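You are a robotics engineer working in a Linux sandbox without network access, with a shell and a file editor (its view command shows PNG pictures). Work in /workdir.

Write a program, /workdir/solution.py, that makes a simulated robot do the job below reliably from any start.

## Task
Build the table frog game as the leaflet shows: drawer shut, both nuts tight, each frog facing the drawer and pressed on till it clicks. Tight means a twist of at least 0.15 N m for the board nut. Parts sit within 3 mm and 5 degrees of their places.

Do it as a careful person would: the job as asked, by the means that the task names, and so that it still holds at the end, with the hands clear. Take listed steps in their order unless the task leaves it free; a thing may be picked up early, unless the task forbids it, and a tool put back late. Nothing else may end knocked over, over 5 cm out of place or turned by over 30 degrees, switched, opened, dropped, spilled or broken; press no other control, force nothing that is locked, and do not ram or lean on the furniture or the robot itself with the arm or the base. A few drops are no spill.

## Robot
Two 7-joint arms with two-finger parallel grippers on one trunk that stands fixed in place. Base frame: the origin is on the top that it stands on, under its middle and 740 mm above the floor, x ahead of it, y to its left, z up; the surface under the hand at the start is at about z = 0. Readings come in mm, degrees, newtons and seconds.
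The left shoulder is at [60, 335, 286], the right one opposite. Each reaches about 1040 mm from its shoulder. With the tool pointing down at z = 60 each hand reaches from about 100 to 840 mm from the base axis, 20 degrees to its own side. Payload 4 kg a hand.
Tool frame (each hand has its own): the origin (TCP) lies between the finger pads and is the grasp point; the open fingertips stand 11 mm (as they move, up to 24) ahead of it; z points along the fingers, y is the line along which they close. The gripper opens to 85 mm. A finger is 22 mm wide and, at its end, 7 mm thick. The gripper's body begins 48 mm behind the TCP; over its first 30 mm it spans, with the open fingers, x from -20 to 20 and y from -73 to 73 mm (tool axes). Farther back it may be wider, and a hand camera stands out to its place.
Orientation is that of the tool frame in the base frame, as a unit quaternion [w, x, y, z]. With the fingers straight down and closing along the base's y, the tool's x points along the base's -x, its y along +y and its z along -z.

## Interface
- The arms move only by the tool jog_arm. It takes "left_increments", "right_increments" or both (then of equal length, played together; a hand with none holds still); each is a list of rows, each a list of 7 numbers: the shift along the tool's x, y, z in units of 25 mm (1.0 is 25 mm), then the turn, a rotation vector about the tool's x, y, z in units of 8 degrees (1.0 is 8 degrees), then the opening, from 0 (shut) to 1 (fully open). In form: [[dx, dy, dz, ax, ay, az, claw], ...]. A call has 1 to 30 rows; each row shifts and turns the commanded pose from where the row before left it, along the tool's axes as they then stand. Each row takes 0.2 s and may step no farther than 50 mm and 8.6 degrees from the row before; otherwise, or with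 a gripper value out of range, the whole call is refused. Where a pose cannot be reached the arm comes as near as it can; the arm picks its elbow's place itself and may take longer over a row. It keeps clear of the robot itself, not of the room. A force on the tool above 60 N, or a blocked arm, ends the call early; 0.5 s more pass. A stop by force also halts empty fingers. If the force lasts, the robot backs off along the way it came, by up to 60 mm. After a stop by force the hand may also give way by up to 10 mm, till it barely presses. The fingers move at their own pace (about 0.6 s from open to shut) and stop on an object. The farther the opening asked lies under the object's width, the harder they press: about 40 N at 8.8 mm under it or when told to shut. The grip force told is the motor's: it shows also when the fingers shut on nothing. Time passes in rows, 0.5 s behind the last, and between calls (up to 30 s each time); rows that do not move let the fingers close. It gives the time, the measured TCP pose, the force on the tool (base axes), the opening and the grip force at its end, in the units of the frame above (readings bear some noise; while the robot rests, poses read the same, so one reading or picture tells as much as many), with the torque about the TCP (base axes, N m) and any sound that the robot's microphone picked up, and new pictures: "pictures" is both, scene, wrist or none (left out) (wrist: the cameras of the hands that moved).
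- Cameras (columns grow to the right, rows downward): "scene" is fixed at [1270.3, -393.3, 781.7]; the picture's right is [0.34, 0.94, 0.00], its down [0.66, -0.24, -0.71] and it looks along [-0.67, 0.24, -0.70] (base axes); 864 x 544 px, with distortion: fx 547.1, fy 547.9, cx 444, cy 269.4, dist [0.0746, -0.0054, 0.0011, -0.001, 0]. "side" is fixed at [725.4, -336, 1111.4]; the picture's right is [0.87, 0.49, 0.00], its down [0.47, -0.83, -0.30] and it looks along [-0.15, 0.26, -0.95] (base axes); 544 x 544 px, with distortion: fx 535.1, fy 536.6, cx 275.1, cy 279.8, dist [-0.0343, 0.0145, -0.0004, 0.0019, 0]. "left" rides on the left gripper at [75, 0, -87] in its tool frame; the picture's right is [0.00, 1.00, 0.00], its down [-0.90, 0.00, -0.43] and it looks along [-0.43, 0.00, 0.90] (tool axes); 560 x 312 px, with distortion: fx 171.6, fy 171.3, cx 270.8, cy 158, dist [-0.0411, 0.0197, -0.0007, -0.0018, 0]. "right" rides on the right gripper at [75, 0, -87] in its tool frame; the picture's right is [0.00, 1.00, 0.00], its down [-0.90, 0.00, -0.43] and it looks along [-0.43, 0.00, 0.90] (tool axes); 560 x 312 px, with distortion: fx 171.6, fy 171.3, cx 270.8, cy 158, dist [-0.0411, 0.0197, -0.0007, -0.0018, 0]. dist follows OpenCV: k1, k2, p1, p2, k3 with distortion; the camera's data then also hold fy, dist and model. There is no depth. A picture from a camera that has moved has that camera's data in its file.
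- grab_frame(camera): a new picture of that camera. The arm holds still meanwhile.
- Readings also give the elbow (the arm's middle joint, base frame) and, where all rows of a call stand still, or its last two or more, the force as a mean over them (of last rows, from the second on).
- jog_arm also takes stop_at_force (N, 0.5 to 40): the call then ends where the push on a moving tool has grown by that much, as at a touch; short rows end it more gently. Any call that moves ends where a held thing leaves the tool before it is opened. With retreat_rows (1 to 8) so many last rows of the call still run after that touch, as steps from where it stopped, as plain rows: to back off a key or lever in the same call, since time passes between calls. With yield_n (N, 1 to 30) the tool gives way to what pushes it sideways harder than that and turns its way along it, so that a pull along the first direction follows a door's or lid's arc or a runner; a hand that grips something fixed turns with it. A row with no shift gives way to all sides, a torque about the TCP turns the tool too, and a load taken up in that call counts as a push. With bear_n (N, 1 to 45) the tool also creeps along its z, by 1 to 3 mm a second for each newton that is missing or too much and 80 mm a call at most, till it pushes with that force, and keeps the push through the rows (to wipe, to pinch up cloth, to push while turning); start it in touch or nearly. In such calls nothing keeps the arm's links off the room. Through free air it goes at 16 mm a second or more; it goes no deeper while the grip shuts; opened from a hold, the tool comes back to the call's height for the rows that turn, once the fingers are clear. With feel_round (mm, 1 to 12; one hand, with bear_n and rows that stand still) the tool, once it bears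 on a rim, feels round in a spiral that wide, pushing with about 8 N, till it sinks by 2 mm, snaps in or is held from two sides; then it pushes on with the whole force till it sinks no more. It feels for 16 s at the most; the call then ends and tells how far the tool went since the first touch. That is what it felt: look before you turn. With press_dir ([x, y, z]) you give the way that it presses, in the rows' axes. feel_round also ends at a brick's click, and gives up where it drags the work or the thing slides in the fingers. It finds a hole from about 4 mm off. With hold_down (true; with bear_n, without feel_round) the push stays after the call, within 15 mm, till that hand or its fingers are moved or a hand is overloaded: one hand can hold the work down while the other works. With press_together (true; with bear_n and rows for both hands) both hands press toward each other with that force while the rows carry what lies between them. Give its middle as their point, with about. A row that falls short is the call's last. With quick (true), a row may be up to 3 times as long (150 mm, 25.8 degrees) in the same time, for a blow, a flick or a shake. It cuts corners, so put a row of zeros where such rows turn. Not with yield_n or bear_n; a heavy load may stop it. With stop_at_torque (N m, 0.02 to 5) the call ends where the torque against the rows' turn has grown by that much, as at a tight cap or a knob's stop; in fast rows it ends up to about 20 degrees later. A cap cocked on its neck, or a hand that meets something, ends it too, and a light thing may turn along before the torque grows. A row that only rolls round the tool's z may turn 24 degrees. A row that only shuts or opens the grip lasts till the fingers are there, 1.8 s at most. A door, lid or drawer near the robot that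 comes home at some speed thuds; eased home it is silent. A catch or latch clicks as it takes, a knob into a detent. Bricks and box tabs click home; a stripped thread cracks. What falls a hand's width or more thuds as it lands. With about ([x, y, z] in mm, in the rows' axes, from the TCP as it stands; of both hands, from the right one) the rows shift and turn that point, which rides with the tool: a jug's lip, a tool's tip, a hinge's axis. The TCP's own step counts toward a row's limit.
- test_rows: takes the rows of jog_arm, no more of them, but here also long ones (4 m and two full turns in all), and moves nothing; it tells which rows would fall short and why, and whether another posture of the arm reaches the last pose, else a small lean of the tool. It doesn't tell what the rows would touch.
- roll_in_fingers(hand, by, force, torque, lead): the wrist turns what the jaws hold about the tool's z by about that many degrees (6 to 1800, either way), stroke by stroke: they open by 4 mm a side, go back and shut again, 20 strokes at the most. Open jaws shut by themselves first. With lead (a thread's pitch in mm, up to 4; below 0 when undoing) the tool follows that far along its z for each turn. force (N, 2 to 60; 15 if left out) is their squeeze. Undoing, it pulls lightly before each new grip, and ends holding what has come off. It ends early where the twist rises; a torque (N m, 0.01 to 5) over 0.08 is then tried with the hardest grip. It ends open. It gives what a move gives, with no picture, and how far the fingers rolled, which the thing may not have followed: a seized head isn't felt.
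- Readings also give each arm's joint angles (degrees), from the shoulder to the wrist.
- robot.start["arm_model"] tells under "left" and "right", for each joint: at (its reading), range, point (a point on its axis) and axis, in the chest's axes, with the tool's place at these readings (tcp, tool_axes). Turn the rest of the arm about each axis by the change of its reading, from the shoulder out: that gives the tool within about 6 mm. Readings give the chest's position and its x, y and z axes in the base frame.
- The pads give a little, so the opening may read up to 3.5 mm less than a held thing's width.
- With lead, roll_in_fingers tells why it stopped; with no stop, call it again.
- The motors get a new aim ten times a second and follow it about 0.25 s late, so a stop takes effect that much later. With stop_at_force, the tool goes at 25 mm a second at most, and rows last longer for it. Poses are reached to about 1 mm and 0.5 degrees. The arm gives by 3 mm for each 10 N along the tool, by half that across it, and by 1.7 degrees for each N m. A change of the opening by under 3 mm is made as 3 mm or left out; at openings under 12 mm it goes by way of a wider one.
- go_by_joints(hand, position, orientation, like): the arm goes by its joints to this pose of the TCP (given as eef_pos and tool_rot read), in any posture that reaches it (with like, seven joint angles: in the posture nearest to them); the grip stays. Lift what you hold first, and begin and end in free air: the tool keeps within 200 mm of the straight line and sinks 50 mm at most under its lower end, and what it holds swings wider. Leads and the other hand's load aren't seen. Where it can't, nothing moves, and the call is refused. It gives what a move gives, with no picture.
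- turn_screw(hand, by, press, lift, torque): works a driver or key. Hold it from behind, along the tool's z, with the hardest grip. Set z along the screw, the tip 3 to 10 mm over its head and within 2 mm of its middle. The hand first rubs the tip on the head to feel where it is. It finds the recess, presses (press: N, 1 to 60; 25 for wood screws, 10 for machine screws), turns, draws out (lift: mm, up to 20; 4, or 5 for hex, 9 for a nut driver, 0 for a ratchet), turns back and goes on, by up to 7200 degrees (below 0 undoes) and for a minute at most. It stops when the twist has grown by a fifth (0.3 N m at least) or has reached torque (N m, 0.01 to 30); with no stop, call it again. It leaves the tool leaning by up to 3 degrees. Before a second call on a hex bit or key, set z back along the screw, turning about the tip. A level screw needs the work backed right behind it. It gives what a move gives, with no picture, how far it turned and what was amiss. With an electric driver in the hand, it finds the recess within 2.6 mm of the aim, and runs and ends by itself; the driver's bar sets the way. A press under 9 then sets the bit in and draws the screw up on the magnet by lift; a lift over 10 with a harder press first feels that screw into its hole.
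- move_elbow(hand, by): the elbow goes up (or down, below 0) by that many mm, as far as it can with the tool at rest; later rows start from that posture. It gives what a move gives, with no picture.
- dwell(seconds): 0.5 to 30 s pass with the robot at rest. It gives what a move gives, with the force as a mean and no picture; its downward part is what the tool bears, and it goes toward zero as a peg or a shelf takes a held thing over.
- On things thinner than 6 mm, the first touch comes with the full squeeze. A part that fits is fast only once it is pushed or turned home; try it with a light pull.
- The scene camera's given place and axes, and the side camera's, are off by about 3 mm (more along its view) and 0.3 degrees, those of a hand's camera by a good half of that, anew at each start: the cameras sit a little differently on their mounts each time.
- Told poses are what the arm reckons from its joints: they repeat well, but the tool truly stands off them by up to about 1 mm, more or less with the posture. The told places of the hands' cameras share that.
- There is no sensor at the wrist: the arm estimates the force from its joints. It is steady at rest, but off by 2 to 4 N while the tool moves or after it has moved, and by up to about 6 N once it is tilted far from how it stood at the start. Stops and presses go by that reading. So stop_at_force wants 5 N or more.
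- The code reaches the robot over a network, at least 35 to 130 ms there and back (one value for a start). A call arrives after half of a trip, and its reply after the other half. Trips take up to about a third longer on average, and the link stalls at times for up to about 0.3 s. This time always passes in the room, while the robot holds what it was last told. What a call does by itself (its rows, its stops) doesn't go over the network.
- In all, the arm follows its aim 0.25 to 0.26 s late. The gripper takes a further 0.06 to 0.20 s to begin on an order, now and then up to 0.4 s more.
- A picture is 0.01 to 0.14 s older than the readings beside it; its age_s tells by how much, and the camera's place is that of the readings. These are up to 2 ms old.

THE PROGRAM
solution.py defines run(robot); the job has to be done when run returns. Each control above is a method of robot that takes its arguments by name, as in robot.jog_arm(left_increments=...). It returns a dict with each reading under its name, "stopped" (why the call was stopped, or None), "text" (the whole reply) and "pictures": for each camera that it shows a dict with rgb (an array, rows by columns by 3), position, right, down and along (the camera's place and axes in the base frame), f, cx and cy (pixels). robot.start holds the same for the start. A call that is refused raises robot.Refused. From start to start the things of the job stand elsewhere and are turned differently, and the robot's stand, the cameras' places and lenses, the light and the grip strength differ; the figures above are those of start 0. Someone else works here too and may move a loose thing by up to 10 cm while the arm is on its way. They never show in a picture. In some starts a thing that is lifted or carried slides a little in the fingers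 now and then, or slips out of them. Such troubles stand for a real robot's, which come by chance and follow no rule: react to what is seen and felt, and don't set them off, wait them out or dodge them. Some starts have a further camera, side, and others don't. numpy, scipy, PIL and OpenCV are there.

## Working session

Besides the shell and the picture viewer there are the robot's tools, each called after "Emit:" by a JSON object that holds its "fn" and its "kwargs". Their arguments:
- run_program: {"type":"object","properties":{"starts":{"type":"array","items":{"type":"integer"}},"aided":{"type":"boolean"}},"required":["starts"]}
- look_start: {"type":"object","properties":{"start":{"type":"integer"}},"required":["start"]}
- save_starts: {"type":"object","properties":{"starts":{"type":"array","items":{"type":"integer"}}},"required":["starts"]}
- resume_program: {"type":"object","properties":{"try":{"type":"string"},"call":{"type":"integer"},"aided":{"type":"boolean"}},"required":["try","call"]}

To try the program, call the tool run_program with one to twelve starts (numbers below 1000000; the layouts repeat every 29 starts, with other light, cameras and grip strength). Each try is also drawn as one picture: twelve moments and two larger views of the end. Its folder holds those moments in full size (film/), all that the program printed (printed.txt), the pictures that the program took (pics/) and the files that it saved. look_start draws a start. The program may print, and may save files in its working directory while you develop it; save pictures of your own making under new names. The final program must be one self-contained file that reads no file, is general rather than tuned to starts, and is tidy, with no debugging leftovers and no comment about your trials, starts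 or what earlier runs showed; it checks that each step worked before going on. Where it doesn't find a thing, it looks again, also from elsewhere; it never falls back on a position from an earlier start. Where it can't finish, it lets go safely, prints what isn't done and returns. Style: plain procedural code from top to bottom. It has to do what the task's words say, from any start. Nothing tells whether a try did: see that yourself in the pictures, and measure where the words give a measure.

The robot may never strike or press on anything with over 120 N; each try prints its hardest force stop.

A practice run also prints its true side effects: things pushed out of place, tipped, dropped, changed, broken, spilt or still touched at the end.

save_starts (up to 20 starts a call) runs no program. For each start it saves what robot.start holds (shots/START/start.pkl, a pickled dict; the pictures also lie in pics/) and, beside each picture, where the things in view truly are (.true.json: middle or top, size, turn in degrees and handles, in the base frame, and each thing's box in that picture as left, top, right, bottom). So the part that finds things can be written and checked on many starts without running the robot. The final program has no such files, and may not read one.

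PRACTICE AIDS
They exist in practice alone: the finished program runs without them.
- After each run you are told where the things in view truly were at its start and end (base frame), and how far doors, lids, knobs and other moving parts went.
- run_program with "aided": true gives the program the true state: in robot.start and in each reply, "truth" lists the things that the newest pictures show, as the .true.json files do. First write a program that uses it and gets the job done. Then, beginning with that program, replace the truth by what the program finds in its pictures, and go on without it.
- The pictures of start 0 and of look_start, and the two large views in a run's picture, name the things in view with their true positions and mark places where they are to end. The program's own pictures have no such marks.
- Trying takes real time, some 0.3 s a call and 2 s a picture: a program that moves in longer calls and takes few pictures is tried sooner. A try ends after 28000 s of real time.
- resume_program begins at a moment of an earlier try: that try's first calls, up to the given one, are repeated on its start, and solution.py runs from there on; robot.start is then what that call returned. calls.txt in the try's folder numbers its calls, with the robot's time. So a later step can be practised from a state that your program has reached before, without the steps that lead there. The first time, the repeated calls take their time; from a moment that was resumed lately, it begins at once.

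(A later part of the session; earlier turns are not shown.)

Emit:
{"fn": "run_program", "kwargs": {"starts": [32,33,34,35,36,37,38,39,40,41,42,43], "aided": true}}

```text
start 32: the program ran to its end; ended at 1525 s after 583 calls; force stops 0; side effects: frog board on the floor; picture: runs/029_start32/film.png
truly, at the start (base frame, mm): frog game cabinet middle [569.0, -198.0, 40.0], turned 93.0 degrees; lane drawer middle [964.0, -139.0, 19.0], turned -83.0 degrees; lane divider middle [725.0, -108.0, 26.0], turned 0.0 degrees; lane divider middle [725.0, -58.0, 26.0], turned 0.0 degrees; painted backboard middle [725.0, -8.0, 74.0], turned 0.0 degrees; hole board middle [347.0, -9.0, 19.0], turned -69.0 degrees; mill wheel middle [393.0, -310.0, 13.0], turned 121.0 degrees; board nut middle [436.0, -231.0, 7.0], turned -13.0 degrees; board nut middle [326.0, -182.0, 7.0], turned -10.0 degrees; big brass frog middle [186.0, 118.0, 19.0], turned 41.0 degrees; small brass frog middle [421.0, -173.0, 14.0], turned -104.0 degrees; small brass frog middle [205.0, -1.0, 14.0], turned -1.0 degrees; leaflet middle [421.0, 289.0, 133.0], turned 5.0 degrees
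truly, at the end (base frame, mm): frog game cabinet middle [499.0, -76.0, 40.0], turned 30.0 degrees; lane drawer middle [512.0, -99.0, 30.0], turned 30.0 degrees; lane divider middle [481.0, -98.0, 32.0], turned 120.0 degrees; lane divider middle [526.0, -72.0, 32.0], turned 120.0 degrees; painted backboard middle [725.0, 3.0, 74.0], turned 0.0 degrees; hole board middle [126.0, 630.0, -728.0], turned 104.0 degrees; mill wheel middle [393.0, -310.0, 13.0], turned 121.0 degrees; board nut middle [436.0, -231.0, 7.0], turned -13.0 degrees; board nut middle [326.0, -182.0, 7.0], turned -10.0 degrees; big brass frog middle [186.0, 118.0, 19.0], turned 41.0 degrees; small brass frog middle [322.0, -95.0, 22.0], turned 152.0 degrees; small brass frog middle [205.0, -1.0, 14.0], turned -1.0 degrees; leaflet middle [421.0, 289.0, 133.0], turned 5.0 degrees
the drawer slipped out of the fingers
the cabinet isn't where it was
the cabinet isn't where it was
the cabinet isn't where it was
the cabinet isn't where it was
the cabinet isn't where it was
the cabinet isn't where it was
the cabinet isn't where it was
the cabinet isn't where it was
the cabinet isn't where it was
the cabinet isn't where it was
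the cabinet isn't where it was
the board slipped out of the fingers
Not finished: the board isn't to be seen. Not in place: board, nut 1, nut 2, small frog 1, small frog 2, big frog, wheel, backboard.

start 33: the program ran to its end; ended at 2888 s after 1283 calls; force stops 0; side effects: none; picture: runs/029_start33/film.png
truly, at the start (base frame, mm): frog game cabinet middle [453.0, 19.0, 40.0], turned 5.0 degrees; lane drawer middle [904.0, -52.0, 19.0], turned -11.0 degrees; lane divider middle [700.0, -75.0, 26.0], turned 7.0 degrees; lane divider middle [694.0, -26.0, 26.0], turned 7.0 degrees; painted backboard middle [688.0, 24.0, 74.0], turned 7.0 degrees; hole board middle [228.0, 50.0, 19.0], turned 92.0 degrees; mill wheel middle [486.0, -122.0, 13.0], turned -118.0 degrees; board nut middle [192.0, 242.0, 7.0], turned 158.0 degrees; board nut middle [114.0, 53.0, 7.0], turned 120.0 degrees; big brass frog middle [139.0, -245.0, 19.0], turned -128.0 degrees; small brass frog middle [433.0, 154.0, 14.0], turned 35.0 degrees; small brass frog middle [234.0, -193.0, 14.0], turned 177.0 degrees; leaflet middle [523.0, 312.0, 133.0], turned 7.0 degrees
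truly, at the end (base frame, mm): frog game cabinet middle [453.0, 18.0, 40.0], turned 5.0 degrees; lane drawer middle [455.0, -8.0, 30.0], turned 4.0 degrees; lane divider middle [479.0, 10.0, 32.0], turned 94.0 degrees; painted backboard middle [153.0, 108.0, 4.0], turned -144.0 degrees; hole board middle [454.0, 6.0, 81.0], turned 5.0 degrees; mill wheel middle [457.0, -22.0, 91.0], turned -175.0 degrees; board nut middle [369.0, -31.0, 76.0], turned 148.0 degrees; board nut middle [544.0, -16.0, 76.0], turned 97.0 degrees; big brass frog middle [452.0, 36.0, 98.0], turned 5.0 degrees; small brass frog middle [512.0, 42.0, 92.0], turned 4.0 degrees; small brass frog middle [392.0, 32.0, 92.0], turned 5.0 degrees; leaflet middle [523.0, 326.0, 133.0], turned 4.0 degrees
the cabinet has moved
the cabinet has moved
dropped
the small frog 2 isn't where it was
the small frog 2 isn't where it was
the backboard lies otherwise than it seemed
dropped
the backboard had to be drawn into the open
the backboard had to be drawn into the open
the backboard had to be stood up
the backboard had to be stood up
the backboard had to be drawn into the open
the backboard had to be drawn into the open
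the backboard had to be stood up
the backboard had to be stood up
the backboard had to be stood up
the backboard had to be stood up
no free way for the right arm
no free way for the right arm
no free way for the right arm
no free way for the right arm
no free way for the right arm
no free way for the right arm
no free way for the right arm
no free way for the right arm
Not finished: the backboard doesn't get into its place. Not in place: backboard.

start 34: the program ran to its end; ended at 1664 s after 652 calls; force stops 0; side effects: none; picture: runs/029_start34/film.png
truly, at the start (base frame, mm): frog game cabinet middle [525.0, 16.0, 40.0], turned 3.0 degrees; lane drawer middle [914.0, 116.0, 19.0], turned 23.0 degrees; lane divider middle [713.0, -233.0, 26.0], turned 33.0 degrees; lane divider middle [686.0, -191.0, 26.0], turned 33.0 degrees; painted backboard middle [659.0, -148.0, 74.0], turned 33.0 degrees; hole board middle [275.0, 16.0, 19.0], turned -109.0 degrees; mill wheel middle [288.0, -264.0, 13.0], turned -84.0 degrees; board nut middle [95.0, -25.0, 7.0], turned -153.0 degrees; board nut middle [313.0, -186.0, 7.0], turned 128.0 degrees; big brass frog middle [379.0, -279.0, 19.0], turned -44.0 degrees; small brass frog middle [420.0, -118.0, 14.0], turned -130.0 degrees; small brass frog middle [464.0, -226.0, 14.0], turned 78.0 degrees; leaflet middle [534.0, 287.0, 133.0], turned 4.0 degrees; board holder middle [686.0, -191.0, 11.0], turned 33.0 degrees
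truly, at the end (base frame, mm): frog game cabinet middle [542.0, -2.0, 40.0], turned 115.0 degrees; lane drawer middle [577.0, 15.0, 30.0], turned 115.0 degrees; lane divider middle [573.0, -16.0, 32.0], turned -155.0 degrees; lane divider middle [551.0, 31.0, 32.0], turned -155.0 degrees; painted backboard middle [488.0, -28.0, 135.0], turned 115.0 degrees; hole board middle [554.0, 4.0, 81.0], turned 115.0 degrees; mill wheel middle [579.0, 15.0, 91.0], turned -65.0 degrees; board nut middle [543.0, 96.0, 76.0], turned -55.0 degrees; board nut middle [618.0, -64.0, 77.0], turned -129.0 degrees; big brass frog middle [526.0, -9.0, 98.0], turned 114.0 degrees; small brass frog middle [500.0, 45.0, 92.0], turned 115.0 degrees; small brass frog middle [550.0, -64.0, 92.0], turned 118.0 degrees
dropped
the small frog 2 isn't where it was
the backboard lies otherwise than it seemed
dropped
no free way for the right arm
no free way for the right arm
no free way for the right arm
no free way for the right arm
no free way for the right arm
no free way for the right arm
no free way for the right arm
no free way for the right arm
no free way for the right arm
no free way for the right arm
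no free way for the right arm
no free way for the right arm
no free way for the right arm
no free way for the right arm
no free way for the right arm
no free way for the right arm
no free way for the right arm
no free way for the right arm
Not finished: the backboard doesn't get into its place. Not in place: backboard.

start 35: the program ran to its end; ended at 1743 s after 632 calls; force stops 0; side effects: none; picture: runs/029_start35/film.png
truly, at the start (base frame, mm): frog game cabinet middle [453.0, -27.0, 40.0], turned 83.0 degrees; lane drawer middle [13.0, -180.0, 19.0], turned -90.0 degrees; lane divider middle [197.0, 31.0, 26.0], turned -166.0 degrees; lane divider middle [209.0, -18.0, 26.0], turned -166.0 degrees; painted backboard middle [221.0, -67.0, 74.0], turned -166.0 degrees; hole board middle [667.0, -97.0, 19.0], turned 22.0 degrees; mill wheel middle [347.0, 136.0, 13.0], turned 83.0 degrees; board nut middle [649.0, 129.0, 7.0], turned -53.0 degrees; board nut middle [583.0, 167.0, 7.0], turned -61.0 degrees; big brass frog middle [570.0, 243.0, 19.0], turned 12.0 degrees; small brass frog middle [817.0, 37.0, 14.0], turned 122.0 degrees; small brass frog middle [691.0, 184.0, 14.0], turned -64.0 degrees; board holder middle [209.0, -18.0, 11.0], turned -166.0 degrees; leaflet middle [502.0, -326.0, 133.0], turned 177.0 degrees
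truly, at the end (base frame, mm): frog game cabinet middle [425.0, -99.0, 40.0], turned 165.0 degrees; lane drawer middle [431.0, -74.0, 30.0], turned 165.0 degrees; lane divider middle [452.0, -97.0, 32.0], turned -105.0 degrees; painted backboard middle [408.0, -160.0, 126.0], turned 165.0 degrees; hole board middle [427.0, -87.0, 81.0], turned 165.0 degrees; mill wheel middle [434.0, -60.0, 91.0], turned 165.0 degrees; board nut middle [520.0, -80.0, 76.0], turned 94.0 degrees; board nut middle [350.0, -36.0, 76.0], turned 101.0 degrees; big brass frog middle [420.0, -117.0, 98.0], turned 166.0 degrees; small brass frog middle [362.0, -102.0, 92.0], turned 165.0 degrees; small brass frog middle [477.0, -133.0, 92.0], turned 166.0 degrees; leaflet middle [502.0, -326.0, 133.0], turned 177.0 degrees
the board slipped out of the fingers
the big frog has moved
dropped
the backboard lies otherwise than it seemed
dropped
The game is built.

start 36: the program ran to its end; ended at 1776 s after 654 calls; force stops 0; side effects: none; picture: runs/029_start36/film.png
truly, at the start (base frame, mm): frog game cabinet middle [432.0, 16.0, 40.0], turned 180.0 degrees; lane drawer middle [885.0, -67.0, 19.0], turned -69.0 degrees; lane divider middle [621.0, -45.0, 26.0], turned -8.0 degrees; lane divider middle [628.0, 5.0, 26.0], turned -8.0 degrees; painted backboard middle [635.0, 54.0, 74.0], turned -8.0 degrees; hole board middle [181.0, -36.0, 19.0], turned 12.0 degrees; mill wheel middle [498.0, -151.0, 13.0], turned -43.0 degrees; board nut middle [166.0, -206.0, 7.0], turned 167.0 degrees; board nut middle [164.0, 121.0, 7.0], turned 55.0 degrees; big brass frog middle [282.0, -286.0, 19.0], turned 85.0 degrees; small brass frog middle [386.0, -116.0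, 14.0], turned 9.0 degrees; small brass frog middle [247.0, -160.0, 14.0], turned 106.0 degrees; leaflet middle [435.0, 231.0, 133.0], turned -3.0 degrees; board holder middle [628.0, 5.0, 11.0], turned -8.0 degrees
truly, at the end (base frame, mm): frog game cabinet middle [400.0, -50.0, 40.0], turned 15.0 degrees; lane drawer middle [407.0, -75.0, 30.0], turned 15.0 degrees; lane divider middle [377.0, -65.0, 32.0], turned 105.0 degrees; lane divider middle [427.0, -52.0, 32.0], turned 105.0 degrees; painted backboard middle [385.0, 11.0, 126.0], turned 15.0 degrees; hole board middle [404.0, -61.0, 81.0], turned 15.0 degrees; mill wheel middle [411.0, -88.0, 91.0], turned -165.0 degrees; board nut middle [326.0, -113.0, 76.0], turned -23.0 degrees; board nut middle [496.0, -68.0, 76.0], turned 72.0 degrees; big brass frog middle [396.0, -32.0, 98.0], turned 15.0 degrees; small brass frog middle [338.0, -47.0, 92.0], turned 16.0 degrees; small brass frog middle [454.0, -16.0, 92.0], turned 14.0 degrees; leaflet middle [435.0, 231.0, 133.0], turned -3.0 degrees
the drawer slipped out of the fingers
the nut 1 slipped out of the fingers
the backboard lies otherwise than it seemed
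The game is built.

start 37: the program ran to its end; ended at 1924 s after 695 calls; force stops 0; side effects: none; picture: runs/029_start37/film.png
truly, at the start (base frame, mm): frog game cabinet middle [508.0, 67.0, 40.0], turned -7.0 degrees; lane drawer middle [866.0, -4.0, 19.0], turned 147.0 degrees; lane divider middle [620.0, -202.0, 26.0], turned 5.0 degrees; lane divider middle [616.0, -152.0, 26.0], turned 5.0 degrees; painted backboard middle [612.0, -102.0, 74.0], turned 5.0 degrees; hole board middle [295.0, 42.0, 19.0], turned 0.0 degrees; mill wheel middle [467.0, -159.0, 13.0], turned -170.0 degrees; board nut middle [148.0, 7.0, 7.0], turned -123.0 degrees; board nut middle [113.0, 121.0, 7.0], turned -168.0 degrees; big brass frog middle [300.0, -122.0, 19.0], turned -140.0 degrees; small brass frog middle [179.0, -109.0, 14.0], turned 16.0 degrees; small brass frog middle [480.0, -58.0, 14.0], turned 69.0 degrees; leaflet middle [430.0, 296.0, 133.0], turned -3.0 degrees; board holder middle [616.0, -152.0, 11.0], turned 5.0 degrees
truly, at the end (base frame, mm): frog game cabinet middle [473.0, 75.0, 40.0], turned 91.0 degrees; lane drawer middle [500.0, 75.0, 30.0], turned 91.0 degrees; lane divider middle [483.0, 49.0, 32.0], turned -179.0 degrees; lane divider middle [483.0, 101.0, 32.0], turned -179.0 degrees; painted backboard middle [410.0, 75.0, 126.0], turned 91.0 degrees; hole board middle [485.0, 76.0, 81.0], turned 90.0 degrees; mill wheel middle [513.0, 76.0, 91.0], turned -90.0 degrees; board nut middle [514.0, 164.0, 77.0], turned -34.0 degrees; board nut middle [516.0, -12.0, 76.0], turned -79.0 degrees; big brass frog middle [455.0, 76.0, 98.0], turned 87.0 degrees; small brass frog middle [454.0, 136.0, 92.0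], turned 89.0 degrees; small brass frog middle [454.0, 16.0, 92.0], turned 89.0 degrees; leaflet middle [430.0, 296.0, 133.0], turned -3.0 degrees
the small frog 1 slipped out of the fingers
the small frog 2 isn't where it was
the small frog 2 slipped out of the fingers
the small frog 2 has moved
the big frog has moved
the backboard lies otherwise than it seemed
The game is built.

start 38: the program ran to its end; ended at 1882 s after 682 calls; force stops 0; side effects: none; picture: runs/029_start38/film.png
truly, at the start (base frame, mm): frog game cabinet middle [189.0, -89.0, 40.0], turned 96.0 degrees; lane drawer middle [339.0, -512.0, 19.0], turned 145.0 degrees; lane divider middle [209.0, -297.0, 26.0], turned -81.0 degrees; lane divider middle [259.0, -289.0, 26.0], turned -81.0 degrees; painted backboard middle [308.0, -281.0, 74.0], turned -81.0 degrees; hole board middle [366.0, 170.0, 19.0], turned 99.0 degrees; mill wheel middle [243.0, 129.0, 13.0], turned -50.0 degrees; board nut middle [132.0, 384.0, 7.0], turned -11.0 degrees; board nut middle [332.0, 349.0, 7.0], turned -40.0 degrees; big brass frog middle [153.0, 138.0, 19.0], turned -111.0 degrees; small brass frog middle [131.0, 243.0, 14.0], turned 13.0 degrees; small brass frog middle [417.0, -108.0, 14.0], turned -75.0 degrees; leaflet middle [601.0, -92.0, 133.0], turned -100.0 degrees; board holder middle [259.0, -289.0, 11.0], turned -81.0 degrees
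truly, at the end (base frame, mm): frog game cabinet middle [353.0, 10.0, 40.0], turned -155.0 degrees; lane drawer middle [341.0, 35.0, 30.0], turned -155.0 degrees; lane divider middle [324.0, 8.0, 32.0], turned -65.0 degrees; painted backboard middle [379.0, -47.0, 126.0], turned -155.0 degrees; hole board middle [348.0, 22.0, 81.0], turned -154.0 degrees; mill wheel middle [335.0, 46.0, 91.0], turned 26.0 degrees; board nut middle [255.0, 11.0, 76.0], turned 31.0 degrees; board nut middle [415.0, 86.0, 77.0], turned -17.0 degrees; big brass frog middle [361.0, -6.0, 98.0], turned -154.0 degrees; small brass frog middle [307.0, -32.0, 92.0], turned -154.0 degrees; small brass frog middle [415.0, 19.0, 92.0], turned -154.0 degrees
dropped
the big frog has moved
the backboard lies otherwise than it seemed
dropped
the cabinet has moved
The game is built.

start 39: the program ran to its end; ended at 1828 s after 625 calls; force stops 0; side effects: none; picture: runs/029_start39/film.png
truly, at the start (base frame, mm): frog game cabinet middle [453.0, 22.0, 40.0], turned 101.0 degrees; lane drawer middle [909.0, -124.0, 19.0], turned 154.0 degrees; lane divider middle [657.0, -65.0, 26.0], turned -12.0 degrees; lane divider middle [668.0, -16.0, 26.0], turned -12.0 degrees; painted backboard middle [678.0, 33.0, 74.0], turned -12.0 degrees; hole board middle [206.0, -39.0, 19.0], turned -10.0 degrees; mill wheel middle [363.0, -172.0, 13.0], turned 1.0 degrees; board nut middle [150.0, 161.0, 7.0], turned 162.0 degrees; board nut middle [33.0, -189.0, 7.0], turned 136.0 degrees; big brass frog middle [237.0, -213.0, 19.0], turned 128.0 degrees; small brass frog middle [147.0, -250.0, 14.0], turned 1.0 degrees; small brass frog middle [290.0, 95.0, 14.0], turned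 -134.0 degrees; leaflet middle [395.0, 281.0, 133.0], turned 1.0 degrees; board holder middle [668.0, -16.0, 11.0], turned -12.0 degrees
truly, at the end (base frame, mm): frog game cabinet middle [452.0, -52.0, 40.0], turned 30.0 degrees; lane drawer middle [465.0, -75.0, 30.0], turned 29.0 degrees; lane divider middle [434.0, -72.0, 32.0], turned 120.0 degrees; lane divider middle [480.0, -47.0, 32.0], turned 119.0 degrees; painted backboard middle [420.0, 3.0, 126.0], turned 30.0 degrees; hole board middle [458.0, -62.0, 81.0], turned 30.0 degrees; mill wheel middle [472.0, -86.0, 91.0], turned 30.0 degrees; board nut middle [549.0, -44.0, 76.0], turned 175.0 degrees; board nut middle [396.0, -132.0, 76.0], turned 160.0 degrees; big brass frog middle [443.0, -35.0, 98.0], turned 30.0 degrees; small brass frog middle [495.0, -5.0, 92.0], turned 30.0 degrees; small brass frog middle [391.0, -64.0, 92.0], turned 29.0 degrees; leaflet middle [395.0, 281.0, 133.0], turned 1.0 degrees
the small frog 2 has moved
the backboard lies otherwise than it seemed
dropped
no free way for the left arm
no free way for the left arm
The game is built.

start 40: the program ran to its end; ended at 1872 s after 683 calls; force stops 0; side effects: none; picture: runs/029_start40/film.png
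truly, at the start (base frame, mm): frog game cabinet middle [484.0, 46.0, 40.0], turned 0.0 degrees; lane drawer middle [884.0, -173.0, 19.0], turned 75.0 degrees; lane divider middle [670.0, 1.0, 26.0], turned -9.0 degrees; lane divider middle [678.0, 50.0, 26.0], turned -9.0 degrees; painted backboard middle [686.0, 99.0, 74.0], turned -9.0 degrees; hole board middle [184.0, 97.0, 19.0], turned -82.0 degrees; mill wheel middle [499.0, -126.0, 13.0], turned 117.0 degrees; board nut middle [37.0, 110.0, 7.0], turned -33.0 degrees; board nut middle [335.0, -196.0, 7.0], turned -146.0 degrees; big brass frog middle [222.0, -92.0, 19.0], turned -106.0 degrees; small brass frog middle [139.0, -66.0, 14.0], turned 124.0 degrees; small brass frog middle [300.0, 160.0, 14.0], turned 133.0 degrees; leaflet middle [524.0, 324.0, 133.0], turned -3.0 degrees; board holder middle [678.0, 50.0, 11.0], turned -9.0 degrees
truly, at the end (base frame, mm): frog game cabinet middle [375.0, -101.0, 40.0], turned 165.0 degrees; lane drawer middle [383.0, -75.0, 30.0], turned 164.0 degrees; lane divider middle [403.0, -99.0, 32.0], turned -106.0 degrees; painted backboard middle [359.0, -161.0, 126.0], turned 165.0 degrees; hole board middle [379.0, -89.0, 81.0], turned 165.0 degrees; mill wheel middle [386.0, -62.0, 91.0], turned 165.0 degrees; board nut middle [302.0, -37.0, 76.0], turned 89.0 degrees; board nut middle [471.0, -83.0, 77.0], turned -70.0 degrees; big brass frog middle [371.0, -118.0, 98.0], turned 164.0 degrees; small brass frog middle [428.0, -135.0, 92.0], turned 165.0 degrees; small brass frog middle [313.0, -103.0, 92.0], turned 164.0 degrees; leaflet middle [524.0, 324.0, 133.0], turned -3.0 degrees
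dropped
the nut 1 isn't where it was
the backboard lies otherwise than it seemed
dropped
The game is built.

start 41: the program ran to its end; ended at 2561 s after 964 calls; force stops 0; side effects: none; picture: runs/029_start41/film.png
truly, at the start (base frame, mm): frog game cabinet middle [482.0, -14.0, 40.0], turned 0.0 degrees; lane drawer middle [938.0, 27.0, 19.0], turned -27.0 degrees; lane divider middle [687.0, -121.0, 26.0], turned -19.0 degrees; lane divider middle [703.0, -73.0, 26.0], turned -19.0 degrees; painted backboard middle [719.0, -26.0, 74.0], turned -19.0 degrees; hole board middle [288.0, 47.0, 19.0], turned -85.0 degrees; mill wheel middle [539.0, -203.0, 13.0], turned -134.0 degrees; board nut middle [155.0, -11.0, 7.0], turned 94.0 degrees; board nut middle [186.0, -166.0, 7.0], turned -167.0 degrees; big brass frog middle [90.0, 95.0, 19.0], turned 145.0 degrees; small brass frog middle [278.0, -303.0, 14.0], turned -95.0 degrees; small brass frog middle [428.0, -149.0, 14.0], turned 103.0 degrees; leaflet middle [353.0, 286.0, 133.0], turned 1.0 degrees; board holder middle [703.0, -73.0, 11.0], turned -19.0 degrees
truly, at the end (base frame, mm): frog game cabinet middle [337.0, -25.0, 40.0], turned -39.0 degrees; lane drawer middle [322.0, -46.0, 30.0], turned -39.0 degrees; lane divider middle [353.0, -49.0, 32.0], turned 51.0 degrees; painted backboard middle [377.0, 24.0, 126.0], turned -39.0 degrees; hole board middle [329.0, -34.0, 81.0], turned -39.0 degrees; mill wheel middle [312.0, -56.0, 91.0], turned 141.0 degrees; board nut middle [242.0, -3.0, 76.0], turned 48.0 degrees; board nut middle [380.0, -113.0, 76.0], turned 132.0 degrees; big brass frog middle [349.0, -11.0, 98.0], turned -39.0 degrees; small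 brass frog middle [395.0, -48.0, 92.0], turned -38.0 degrees; small brass frog middle [303.0, 28.0, 92.0], turned -38.0 degrees; leaflet middle [353.0, 287.0, 133.0], turned 2.0 degrees
the fingers didn't get hold of the drawer
the cabinet has moved
the cabinet isn't where it was
the drawer slipped out of the fingers
something is in the way under the cabinet
something is in the way under the cabinet
something is in the way under the cabinet
something is in the way under the cabinet
something is in the way under the cabinet
something is in the way under the cabinet
something is in the way under the cabinet
something is in the way under the cabinet
something is in the way under the cabinet
something is in the way under the cabinet
something is in the way under the cabinet
something is in the way under the cabinet
the board slipped out of the fingers
the small frog 1 has moved
the small frog 1 isn't where it was
the backboard lies otherwise than it seemed
The game is built.

start 42: the program ran to its end; ended at 2012 s after 684 calls; force stops 0; side effects: none; picture: runs/029_start42/film.png
truly, at the start (base frame, mm): frog game cabinet middle [539.0, 33.0, 40.0], turned -99.0 degrees; lane drawer middle [941.0, -147.0, 19.0], turned 171.0 degrees; lane divider middle [742.0, -132.0, 26.0], turned 0.0 degrees; lane divider middle [742.0, -82.0, 26.0], turned 0.0 degrees; painted backboard middle [742.0, -32.0, 74.0], turned 0.0 degrees; hole board middle [303.0, 44.0, 19.0], turned -2.0 degrees; mill wheel middle [228.0, -290.0, 13.0], turned -71.0 degrees; board nut middle [203.0, 152.0, 7.0], turned 172.0 degrees; board nut middle [396.0, -165.0, 7.0], turned -1.0 degrees; big brass frog middle [132.0, -68.0, 28.0], turned 13.0 degrees; small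 brass frog middle [144.0, 125.0, 14.0], turned -99.0 degrees; small brass frog middle [342.0, -134.0, 14.0], turned 76.0 degrees; leaflet middle [609.0, 273.0, 133.0], turned 5.0 degrees
truly, at the end (base frame, mm): frog game cabinet middle [526.0, -50.0, 40.0], turned 0.0 degrees; lane drawer middle [526.0, -76.0, 30.0], turned 0.0 degrees; painted backboard middle [526.0, 13.0, 126.0], turned 0.0 degrees; hole board middle [526.0, -62.0, 81.0], turned 0.0 degrees; mill wheel middle [526.0, -90.0, 91.0], turned -180.0 degrees; board nut middle [614.0, -92.0, 77.0], turned 178.0 degrees; board nut middle [438.0, -92.0, 76.0], turned -44.0 degrees; big brass frog middle [526.0, -31.0, 98.0], turned 0.0 degrees; small brass frog middle [466.0, -31.0, 92.0], turned 1.0 degrees; small brass frog middle [586.0, -31.0, 92.0], turned 1.0 degrees
the cabinet slipped out of the fingers
the cabinet has moved
the cabinet has moved
dropped
the small frog 2 slipped out of the fingers
dropped
the backboard lies otherwise than it seemed
dropped
The game is built.

start 43: the program ran to its end; ended at 1714 s after 618 calls; force stops 0; side effects: none; picture: runs/029_start43/film.png
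truly, at the start (base frame, mm): frog game cabinet middle [420.0, 46.0, 40.0], turned 169.0 degrees; lane drawer middle [877.0, -147.0, 19.0], turned 5.0 degrees; lane divider middle [647.0, -192.0, 26.0], turned -18.0 degrees; lane divider middle [662.0, -144.0, 26.0], turned -18.0 degrees; painted backboard middle [677.0, -96.0, 74.0], turned -18.0 degrees; hole board middle [178.0, -40.0, 19.0], turned -18.0 degrees; mill wheel middle [539.0, -94.0, 13.0], turned -62.0 degrees; board nut middle [231.0, 149.0, 7.0], turned 103.0 degrees; board nut middle [35.0, 186.0, 7.0], turned 37.0 degrees; big brass frog middle [279.0, -212.0, 19.0], turned 10.0 degrees; small brass frog middle [68.0, -230.0, 14.0], turned 31.0 degrees; small brass frog middle [261.0, -339.0, 14.0], turned 177.0 degrees; leaflet middle [410.0, 290.0, 133.0], turned 0.0 degrees; board holder middle [662.0, -144.0, 11.0], turned -18.0 degrees
truly, at the end (base frame, mm): frog game cabinet middle [401.0, -101.0, 40.0], turned 179.0 degrees; lane drawer middle [402.0, -75.0, 30.0], turned 179.0 degrees; painted backboard middle [401.0, -164.0, 126.0], turned 179.0 degrees; hole board middle [401.0, -88.0, 81.0], turned 180.0 degrees; mill wheel middle [401.0, -60.0, 91.0], turned 0.0 degrees; board nut middle [313.0, -58.0, 76.0], turned -91.0 degrees; board nut middle [489.0, -60.0, 77.0], turned -152.0 degrees; big brass frog middle [401.0, -119.0, 98.0], turned 180.0 degrees; small brass frog middle [341.0, -119.0, 92.0], turned -178.0 degrees; small brass frog middle [461.0, -120.0, 92.0], turned -177.0 degrees; leaflet middle [410.0, 290.0, 133.0], turned 0.0 degrees
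the big frog has moved
the backboard lies otherwise than it seemed
The game is built.
```

```bash
cd /workdir; grep -n "" runs/029_start32/log.txt | sed -n '/drawer slipped/,$p' | head -1; n=$(grep -n "drawer slipped" runs/029_start32/log.txt | head -1 | cut -d: -f1); sed -n "$((n-12)),$((n+32))p" runs/029_start32/log.txt | cut -c1-210; echo ......; n=$(grep -n "board slipped" runs/029_start32/log.txt | head -1 | cut -d: -f1); sed -n "$((n-10)),$((n+3))p" runs/029_start32/log.txt | cut -c1-250
```

```text
54: 355.0 c127 TROUBLE the drawer slipped out of the fingers
 293.2 c95 pick drawer ('drawer', 'right', 41) 60 [967.9 -138.4 -1.3 | yaw -83.4 tilt 0.1] [947.3 -63.6 31.7 | yaw 6.6 tilt 50.0]
 313.7 c100   locate drawer 0.86 [0.03 -3.68 0.43 | -0.04 0.00 0.05]  1 ERR 0.3 0.1 -0.9 y-0.3 t0.1
 319.0 c104   grasp [1.03 0.78 -0.28 | -0.30 -0.08 0.07] opening 7.3 of 6.6 36.9
 322.7 c107   held drawer 0.94 [-1.75 0.10 -0.40 | -0.11 0.05 0.20] 1 ERR -0.0 0.3 -1.4 y0.3 t0.3
 333.4 c112   held drawer 0.91 [-1.98 0.31 -0.55 | 0.25 0.23 0.07] 1 ERR -0.4 0.5 -1.5 y0.2 t0.3
 337.0 c114   set down drawer [0.44 -0.19 -1.88 | -0.08 0.11 0.22] [1.5, -0.5, 1.2]
 339.9 c117   locate drawer 0.88 [-0.09 0.11 -1.51 | -0.02 0.07 0.02]  1 ERR -0.1 0.6 -1.5 y0.1 t0.1
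 339.9 c117 fetch drawer 24 24 ['51', '52', '55']
 339.9 c117 pick drawer ('drawer', 'right', 63) 51 [329.9 59.7 -1.5 | yaw -89.9 tilt 0.1] [286.3 33.5 39.3 | yaw -89.9 tilt 0.1]
 346.9 c121   locate drawer 0.89 [-0.18 0.11 0.38 | 0.01 -0.11 -0.14]  1 ERR 0.0 0.8 -1.1 y-0.0 t0.0
 352.0 c125   grasp [-0.11 0.48 -0.71 | 0.01 -0.20 0.31] opening 28.7 of 28.7 37.2
 353.7 c127     <jog_arm> {} stopped in row 4 (right hand): the held thing left the tool; the commanded pose is now the measured one
 355.0 c127 TROUBLE the drawer slipped out of the fingers
 385.6 c135   best drawer [('1.32 0.85', '[330.5 53.4 -0.7 | yaw -87.0 tilt 0.0]'), ('1.32 0.84', '[330.3 53.5 -1.3 | yaw -87.0 tilt 0.5]')] ERR 0.5 1.4 -0.7 y0.0 t0.0
 405.3 c141   best drawer [('1.36 0.88', '[330.2 53.3 -1.4 | yaw -87.0 tilt 0.2]'), ('1.34 0.88', '[330.3 53.3 -1.1 | yaw -87.0 tilt 0.0]')] ERR 0.2 1.3 -1.4 y0.0 t0.2
 405.3 c141 workplace [500.0 -75.0 0.0 | yaw 30.0 tilt 0.0] move ['small frog 2'] ['88']
 405.3 c141 stopover small frog 2 [330.2 -102.7 8.0 | yaw 137.1 tilt 30.0]
 405.3 c141 pick small frog 2 ('small frog 2', 'right', 104) 25 [407.7 -156.6 16.8 | yaw -108.8 tilt 79.1] [418.2 -171.0 30.2 | yaw -53.4 tilt 32.9]
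 431.4 c145   locate small frog 2 0.68 [1.07 0.52 1.17 | 0.66 -0.92 -6.30] others 0.57 1 ERR 0.5 -1.2 -0.7 y12.7 t-0.3
 438.3 c149   grasp [0.19 -0.61 0.22 | 0.05 0.35 0.10] opening 31.7 of 32 36.5
 441.5 c152   held small frog 2 0.60 [-0.31 0.07 0.23 | 0.51 0.27 0.69] 1 ERR 0.6 -1.0 -0.7 y9.9 t-1.0
 449.9 c155   held small frog 2 0.70 [-1.08 0.79 1.35 | 2.18 -0.60 -1.33] 1 ERR -0.8 0.4 -1.1 y-4.0 t-0.3
 453.5 c157   set down small frog 2 [-0.24 0.52 -0.86 | 0.01 0.20 -0.11] [0.4, -2.4, 2.3]
 456.2 c160   locate small frog 2 0.61 [11.25 0.25 -0.10 | 0.01 0.01 14.03] others 0.36 1 ERR -0.0 0.7 -0.6 y-1.1 t0.0
 456.2 c160 workplace [500.0 -75.0 0.0 | yaw 30.0 tilt 0.0] move [] ['63']
 456.2 c160 fetch cabinet 18 14 ['27', '28', '30']
 456.2 c160 pick cabinet ('cabinet', 'left', 5) 27 [500.9 0.6 -1.7 | yaw -90.1 tilt 0.2] [563.6 0.4 73.6 | yaw -90.1 tilt 0.2]
 478.6 c164   locate cabinet 0.76 [-0.48 -0.28 0.46 | -0.03 -0.08 0.19]  1 ERR 0.5 1.1 -1.3 y0.1 t0.2
 484.0 c168   grasp [0.52 0.16 -0.17 | 0.02 -0.06 0.15] opening 24.1 of 24 36.5
 487.6 c171   held cabinet 0.75 [0.47 0.52 2.88 | -0.32 -0.45 0.19] 1 ERR! -0.5 0.5 -2.7 y-0.4 t-0.3
 495.1 c173   held cabinet 0.75 [0.25 0.35 -0.70 | 0.94 -0.31 0.14] 1 ERR 0.4 1.2 -0.1 y-0.5 t0.1
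 498.7 c175   set down cabinet [-0.08 0.19 -0.37 | 0.19 0.16 0.13] [0.9, -1.2, -10.8]
 502.0 c178   locate cabinet 0.82 [-0.10 -0.07 -1.35 | 0.11 0.01 0.10]  1 ERR -0.2 0.9 -1.4 y0.2 t0.1
 502.0 c178 workplace [499.8 -75.0 0.0 | yaw 30.2 tilt 0.0] stay [] ['18']
 502.0 c178 fetch drawer 12 12 ['57', '64', '73']
 502.0 c178 pick drawer ('drawer', 'right', 7) 57 [330.2 53.3 -1.4 | yaw -87.0 tilt 0.2] [285.3 77.0 39.6 | yaw -87.0 tilt 0.2]
 524.6 c183   locate drawer 0.91 [-0.02 -0.12 -0.20 | 0.14 -0.00 -0.20]  1 ERR 0.1 1.3 -1.6 y-0.2 t0.1
 529.9 c187   grasp [-0.12 0.60 -0.75 | -0.45 -0.22 -0.19] opening 28.7 of 28.7 36.5
 532.8 c190   held drawer 0.93 [0.04 0.25 0.85 | 0.34 0.08 -0.00] 1 ERR 0.1 1.0 -1.5 y0.0 t0.4
 552.5 c194   watch left [-0.51 334.11 120.65 | 124.23 -0.00 -0.00]
 552.5 c195   held drawer 0.95 [-0.04 0.15 0.53 | 0.07 -0.03 0.04] 1 ERR -0.9 0.5 -1.0 y-0.0 t0.2
 552.5 c196   witness 0.45 [-0.17 -2.94 -0.58 | -0.03 -0.01 -0.01]
 552.5 c196   held drawer 0.75 [-0.05 0.14 0.51 | 0.04 -0.02 0.04] 2 ERR -0.9 0.5 -1.0 y-0.0 t0.2
 552.5 c196   locate cabinet 0.92 [-0.24 1.57 0.01 | -0.17 -0.01 0.18]  2 ERR -1.2 2.3 -1.3 y0.4 t0.1
 552.5 c196   aim [-0.05 -1.71 54.13 | 0.13 0.14 -0.43]
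......
1046.0 c421 fetch board 58 1 ['13']
1061.7 c426   held board 0.80 [6.54 -0.17 14.22 | -0.62 -30.33 0.50] 1 ERR 0.2 1.1 -0.6 y-0.5 t-0.6
1061.7 c426   locate cabinet 0.08 [0.15 0.02 1.27 | 0.09 -0.01 6.26]  1 ERR! 0.7 0.8 -0.0 y6.3 t0.0
1061.7 c426 TROUBLE the cabinet isn't where it was
1080.8 c433   locate cabinet 0.80 [-0.05 0.15 0.07 | -0.02 -0.04 0.05]  2 ERR 0.4 0.9 -1.2 y0.1 t0.1
1080.8 c433 fetch board 58 1 ['14']
1096.6 c438   held board 0.78 [5.48 -0.05 19.91 | -0.78 -34.27 0.70] 1 ERR 0.3 0.2 -1.4 y-0.1 t-0.4
1096.6 c438   locate cabinet 0.07 [0.21 0.02 1.20 | 0.11 0.03 6.37]  1 ERR! 0.6 0.9 0.0 y6.4 t0.0
1096.6 c438 TROUBLE the cabinet isn't where it was
1101.5 c441     <go_by_joints> {'hand': 'left'} heard: thud / stopped (left hand): the held thing left the tool; the commanded pose is now the measured one
1104.1 c441 TROUBLE the board slipped out of the fingers
1115.7 c445   locate cabinet 0.80 [-0.18 -0.11 -0.03 | 0.04 0.05 -0.05]  2 ERR 0.3 0.7 -1.2 y0.0 t0.1
1148.6 c453   best board [('0.64 0.16', '[307.2 631.7 38.8 | yaw -179.9 tilt 43.1]'), ('0.55 0.08', '[345.5 630.0 58.3 | yaw 24.9 tilt 49.4]')] ERR! 181.6 -10.9 780.3 y76.1 t-116.9
1170.2 c459   best board [('0.00 0.09', '[405.5 627.9 107.2 | yaw 175.5 tilt 26.9]'), ('0.00 0.11', '[323.9 627.9 77.4 | yaw -5.0 tilt 10.0]')] ERR! 287.4 0.6 818.7 y71.5 t-6.9
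```

```bash
cd /workdir && n=$(grep -n "pick board" runs/029_start32/log.txt | head -1 | cut -d: -f1); sed -n "$((n-1)),$((n+24))p" runs/029_start32/log.txt | cut -c1-210; grep "held board" runs/029_start32/log.txt | cut -c1-100; python3 tools/vw.py 29_32 2 1.5 cabinet,board 426 438 >/dev/null; cat tools/vw.py
```

```text
 197.8 c56 stopover board [90.0 -160.0 0.0 | yaw -176.5 tilt 0.0]
 197.8 c56 pick board ('board', 'left', 7) 15 [346.6 -8.0 -0.5 | yaw -68.6 tilt 0.0] [321.0 -18.1 34.3 | yaw 21.4 tilt 0.0]
 222.5 c60   locate board 0.86 [0.21 -0.09 0.08 | 0.08 -0.05 0.05]  1 ERR -0.4 0.7 -0.9 y0.4 t0.0
 228.1 c64   grasp [-0.07 0.07 0.45 | 0.02 -0.04 -0.13] opening 52.1 of 52 36.5
 231.1 c67   held board 0.78 [-0.34 0.11 -0.07 | 0.06 0.21 0.01] 1 ERR 0.5 0.8 -0.8 y0.6 t0.2
 235.9 c69   held board 0.79 [-0.17 0.18 -0.19 | 0.06 0.08 0.02] 1 ERR 0.4 0.6 -0.5 y0.4 t0.0
 239.5 c71   set down board [0.68 0.83 -0.95 | -0.09 0.06 -0.01] [1.5, -0.8, 3.1]
 242.0 c74   locate board 0.85 [0.05 -0.24 -0.48 | 0.00 -0.04 -0.11]  1 ERR 0.3 1.4 -1.0 y0.4 t0.0
 242.0 c74 workplace [500.0 0.0 0.0 | yaw -90.0 tilt 0.0] move [] ['27']
 242.0 c74 fetch cabinet 16 12 ['28', '30', '33']
 242.0 c74 pick cabinet ('cabinet', 'right', 0) 28 [569.1 -197.0 -1.7 | yaw 93.5 tilt 0.2] [506.4 -200.9 73.6 | yaw -86.5 tilt 0.2]
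 263.3 c79   locate cabinet 0.77 [-0.67 0.02 0.52 | -0.06 0.14 -0.24]  1 ERR 0.2 0.4 -1.2 y0.2 t0.1
 268.6 c83   grasp [-0.42 0.21 0.03 | 0.26 -0.04 -0.01] opening 24.1 of 24 36.6
 272.4 c86   held cabinet 0.74 [0.37 -0.09 0.93 | -0.59 -0.11 -0.10] 1 ERR -0.2 0.8 -1.8 y0.3 t-0.5
 286.1 c90   held cabinet 0.77 [0.22 -0.42 -0.23 | -1.21 -0.12 0.09] 1 ERR -0.3 0.0 -0.9 y-0.3 t0.1
 289.8 c92   set down cabinet [-0.71 0.78 -0.49 | 0.07 0.20 -0.25] [-0.4, -0.3, -11.3]
 293.2 c95   locate cabinet 0.83 [0.15 0.09 -1.74 | 0.17 0.02 0.13]  1 ERR 0.8 0.6 -1.7 y-0.1 t0.2
 293.2 c95 workplace [500.9 0.6 0.0 | yaw -90.1 tilt 0.0] stay [] ['0']
 293.2 c95 fetch drawer 24 0 []
 293.2 c95 stopover drawer [330.0 60.0 0.0 | yaw -90.1 tilt 0.0]
 293.2 c95 pick drawer ('drawer', 'right', 41) 60 [967.9 -138.4 -1.3 | yaw -83.4 tilt 0.1] [947.3 -63.6 31.7 | yaw 6.6 tilt 50.0]
 313.7 c100   locate drawer 0.86 [0.03 -3.68 0.43 | -0.04 0.00 0.05]  1 ERR 0.3 0.1 -0.9 y-0.3 t0.1
 319.0 c104   grasp [1.03 0.78 -0.28 | -0.30 -0.08 0.07] opening 7.3 of 6.6 36.9
 322.7 c107   held drawer 0.94 [-1.75 0.10 -0.40 | -0.11 0.05 0.20] 1 ERR -0.0 0.3 -1.4 y0.3 t0.3
 333.4 c112   held drawer 0.91 [-1.98 0.31 -0.55 | 0.25 0.23 0.07] 1 ERR -0.4 0.5 -1.5 y0.2 t0.3
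 337.0 c114   set down drawer [0.44 -0.19 -1.88 | -0.08 0.11 0.22] [1.5, -0.5, 1.2]
 231.1 c67   held board 0.78 [-0.34 0.11 -0.07 | 0.06 0.21 0.01] 1 ERR 0.5 0.8 -0.8 y0.6 t0.2
 235.9 c69   held board 0.79 [-0.17 0.18 -0.19 | 0.06 0.08 0.02] 1 ERR 0.4 0.6 -0.5 y0.4 t0.0
 738.6 c314   held board 0.81 [-0.01 0.14 1.29 | 0.26 -0.62 0.26] 1 ERR -0.1 1.1 -0.8 y0.2 t0.2
 750.5 c317   held board 0.79 [1.26 -0.12 2.72 | -0.14 -4.73 0.13] 1 ERR -0.5 1.2 -1.1 y-0.2 t-0.1
 786.0 c330   held board 0.80 [1.32 -0.07 2.73 | -0.13 -4.77 0.09] 1 ERR -0.1 0.6 -1.5 y0.2 t0.3
 821.6 c342   held board 0.79 [2.52 -0.06 4.84 | -0.20 -9.06 -0.02] 1 ERR -0.6 1.1 -1.6 y0.1 t0.3
 855.4 c354   held board 0.82 [2.68 -0.10 4.78 | -0.18 -9.09 -0.05] 1 ERR -0.3 0.7 -1.7 y-0.1 t0.1
 889.7 c366   held board 0.83 [2.69 -0.09 4.77 | -0.23 -9.17 0.16] 1 ERR 0.0 1.2 -0.8 y-0.3 t0.2
 923.9 c378   held board 0.85 [3.36 0.01 6.44 | -0.10 -12.66 0.17] 1 ERR 0.5 0.5 -1.2 y0.2 t0.2
 958.0 c390   held board 0.85 [3.37 -0.08 6.43 | -0.16 -12.66 0.03] 1 ERR -0.2 0.7 -1.0 y0.1 t0.1
 992.6 c402   held board 0.86 [4.41 -0.18 8.18 | -0.29 -17.39 0.00] 1 ERR 0.2 0.9 -0.8 y-0.0 t-0.3
1026.9 c414   held board 0.78 [5.74 -0.37 11.77 | -0.57 -23.94 0.12] 1 ERR -0.3 0.6 -1.0 y-0.1 t-0.4
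1061.7 c426   held board 0.80 [6.54 -0.17 14.22 | -0.62 -30.33 0.50] 1 ERR 0.2 1.1 -0.6 y-0.5 t-0.6
1096.6 c438   held board 0.78 [5.48 -0.05 19.91 | -0.78 -34.27 0.70] 1 ERR 0.3 0.2 -1.4 y-0.1 t-0.4
# usage: vw.py run_start cols scale names(comma|all|none) call call ...   (crop with name list if 'c' prefix)
exec(open('/workdir/tools/lib.py').read())
run,cols,sc,which=sys.argv[1],int(sys.argv[2]),float(sys.argv[3]),sys.argv[4]
crop=which.startswith('@'); which=which.lstrip('@')
ims=[]; have=[int(n[1:]) for n in names(run,'v0')+names(run,'v1')]
calls=[]
for a in sys.argv[5:]:
    if '-' in a: lo,hi=map(int,a.split('-')); calls+=[c for c in have if lo<=c<=hi]
    else: calls.append(max(c for c in have if c<=int(a)))
for c in calls:
    v=V(run,'v%04d'%c); ns=list(v['poses']) if which=='all' else [] if which=='none' else which.split(',')
    items=[(KINDS[v['things'][n]['kind']],v['poses'][n],[b for m in v['poses'] if m!=n for b in placed(v['poses'][m],KINDS[v['things'][m]['kind']]['blocks'])]) for n in ns]
    ims.append(draw(v,items,s=sc,crop='auto' if crop else None))
mont(ims,cols,1,'/workdir/v/m.png',labels=calls)
```

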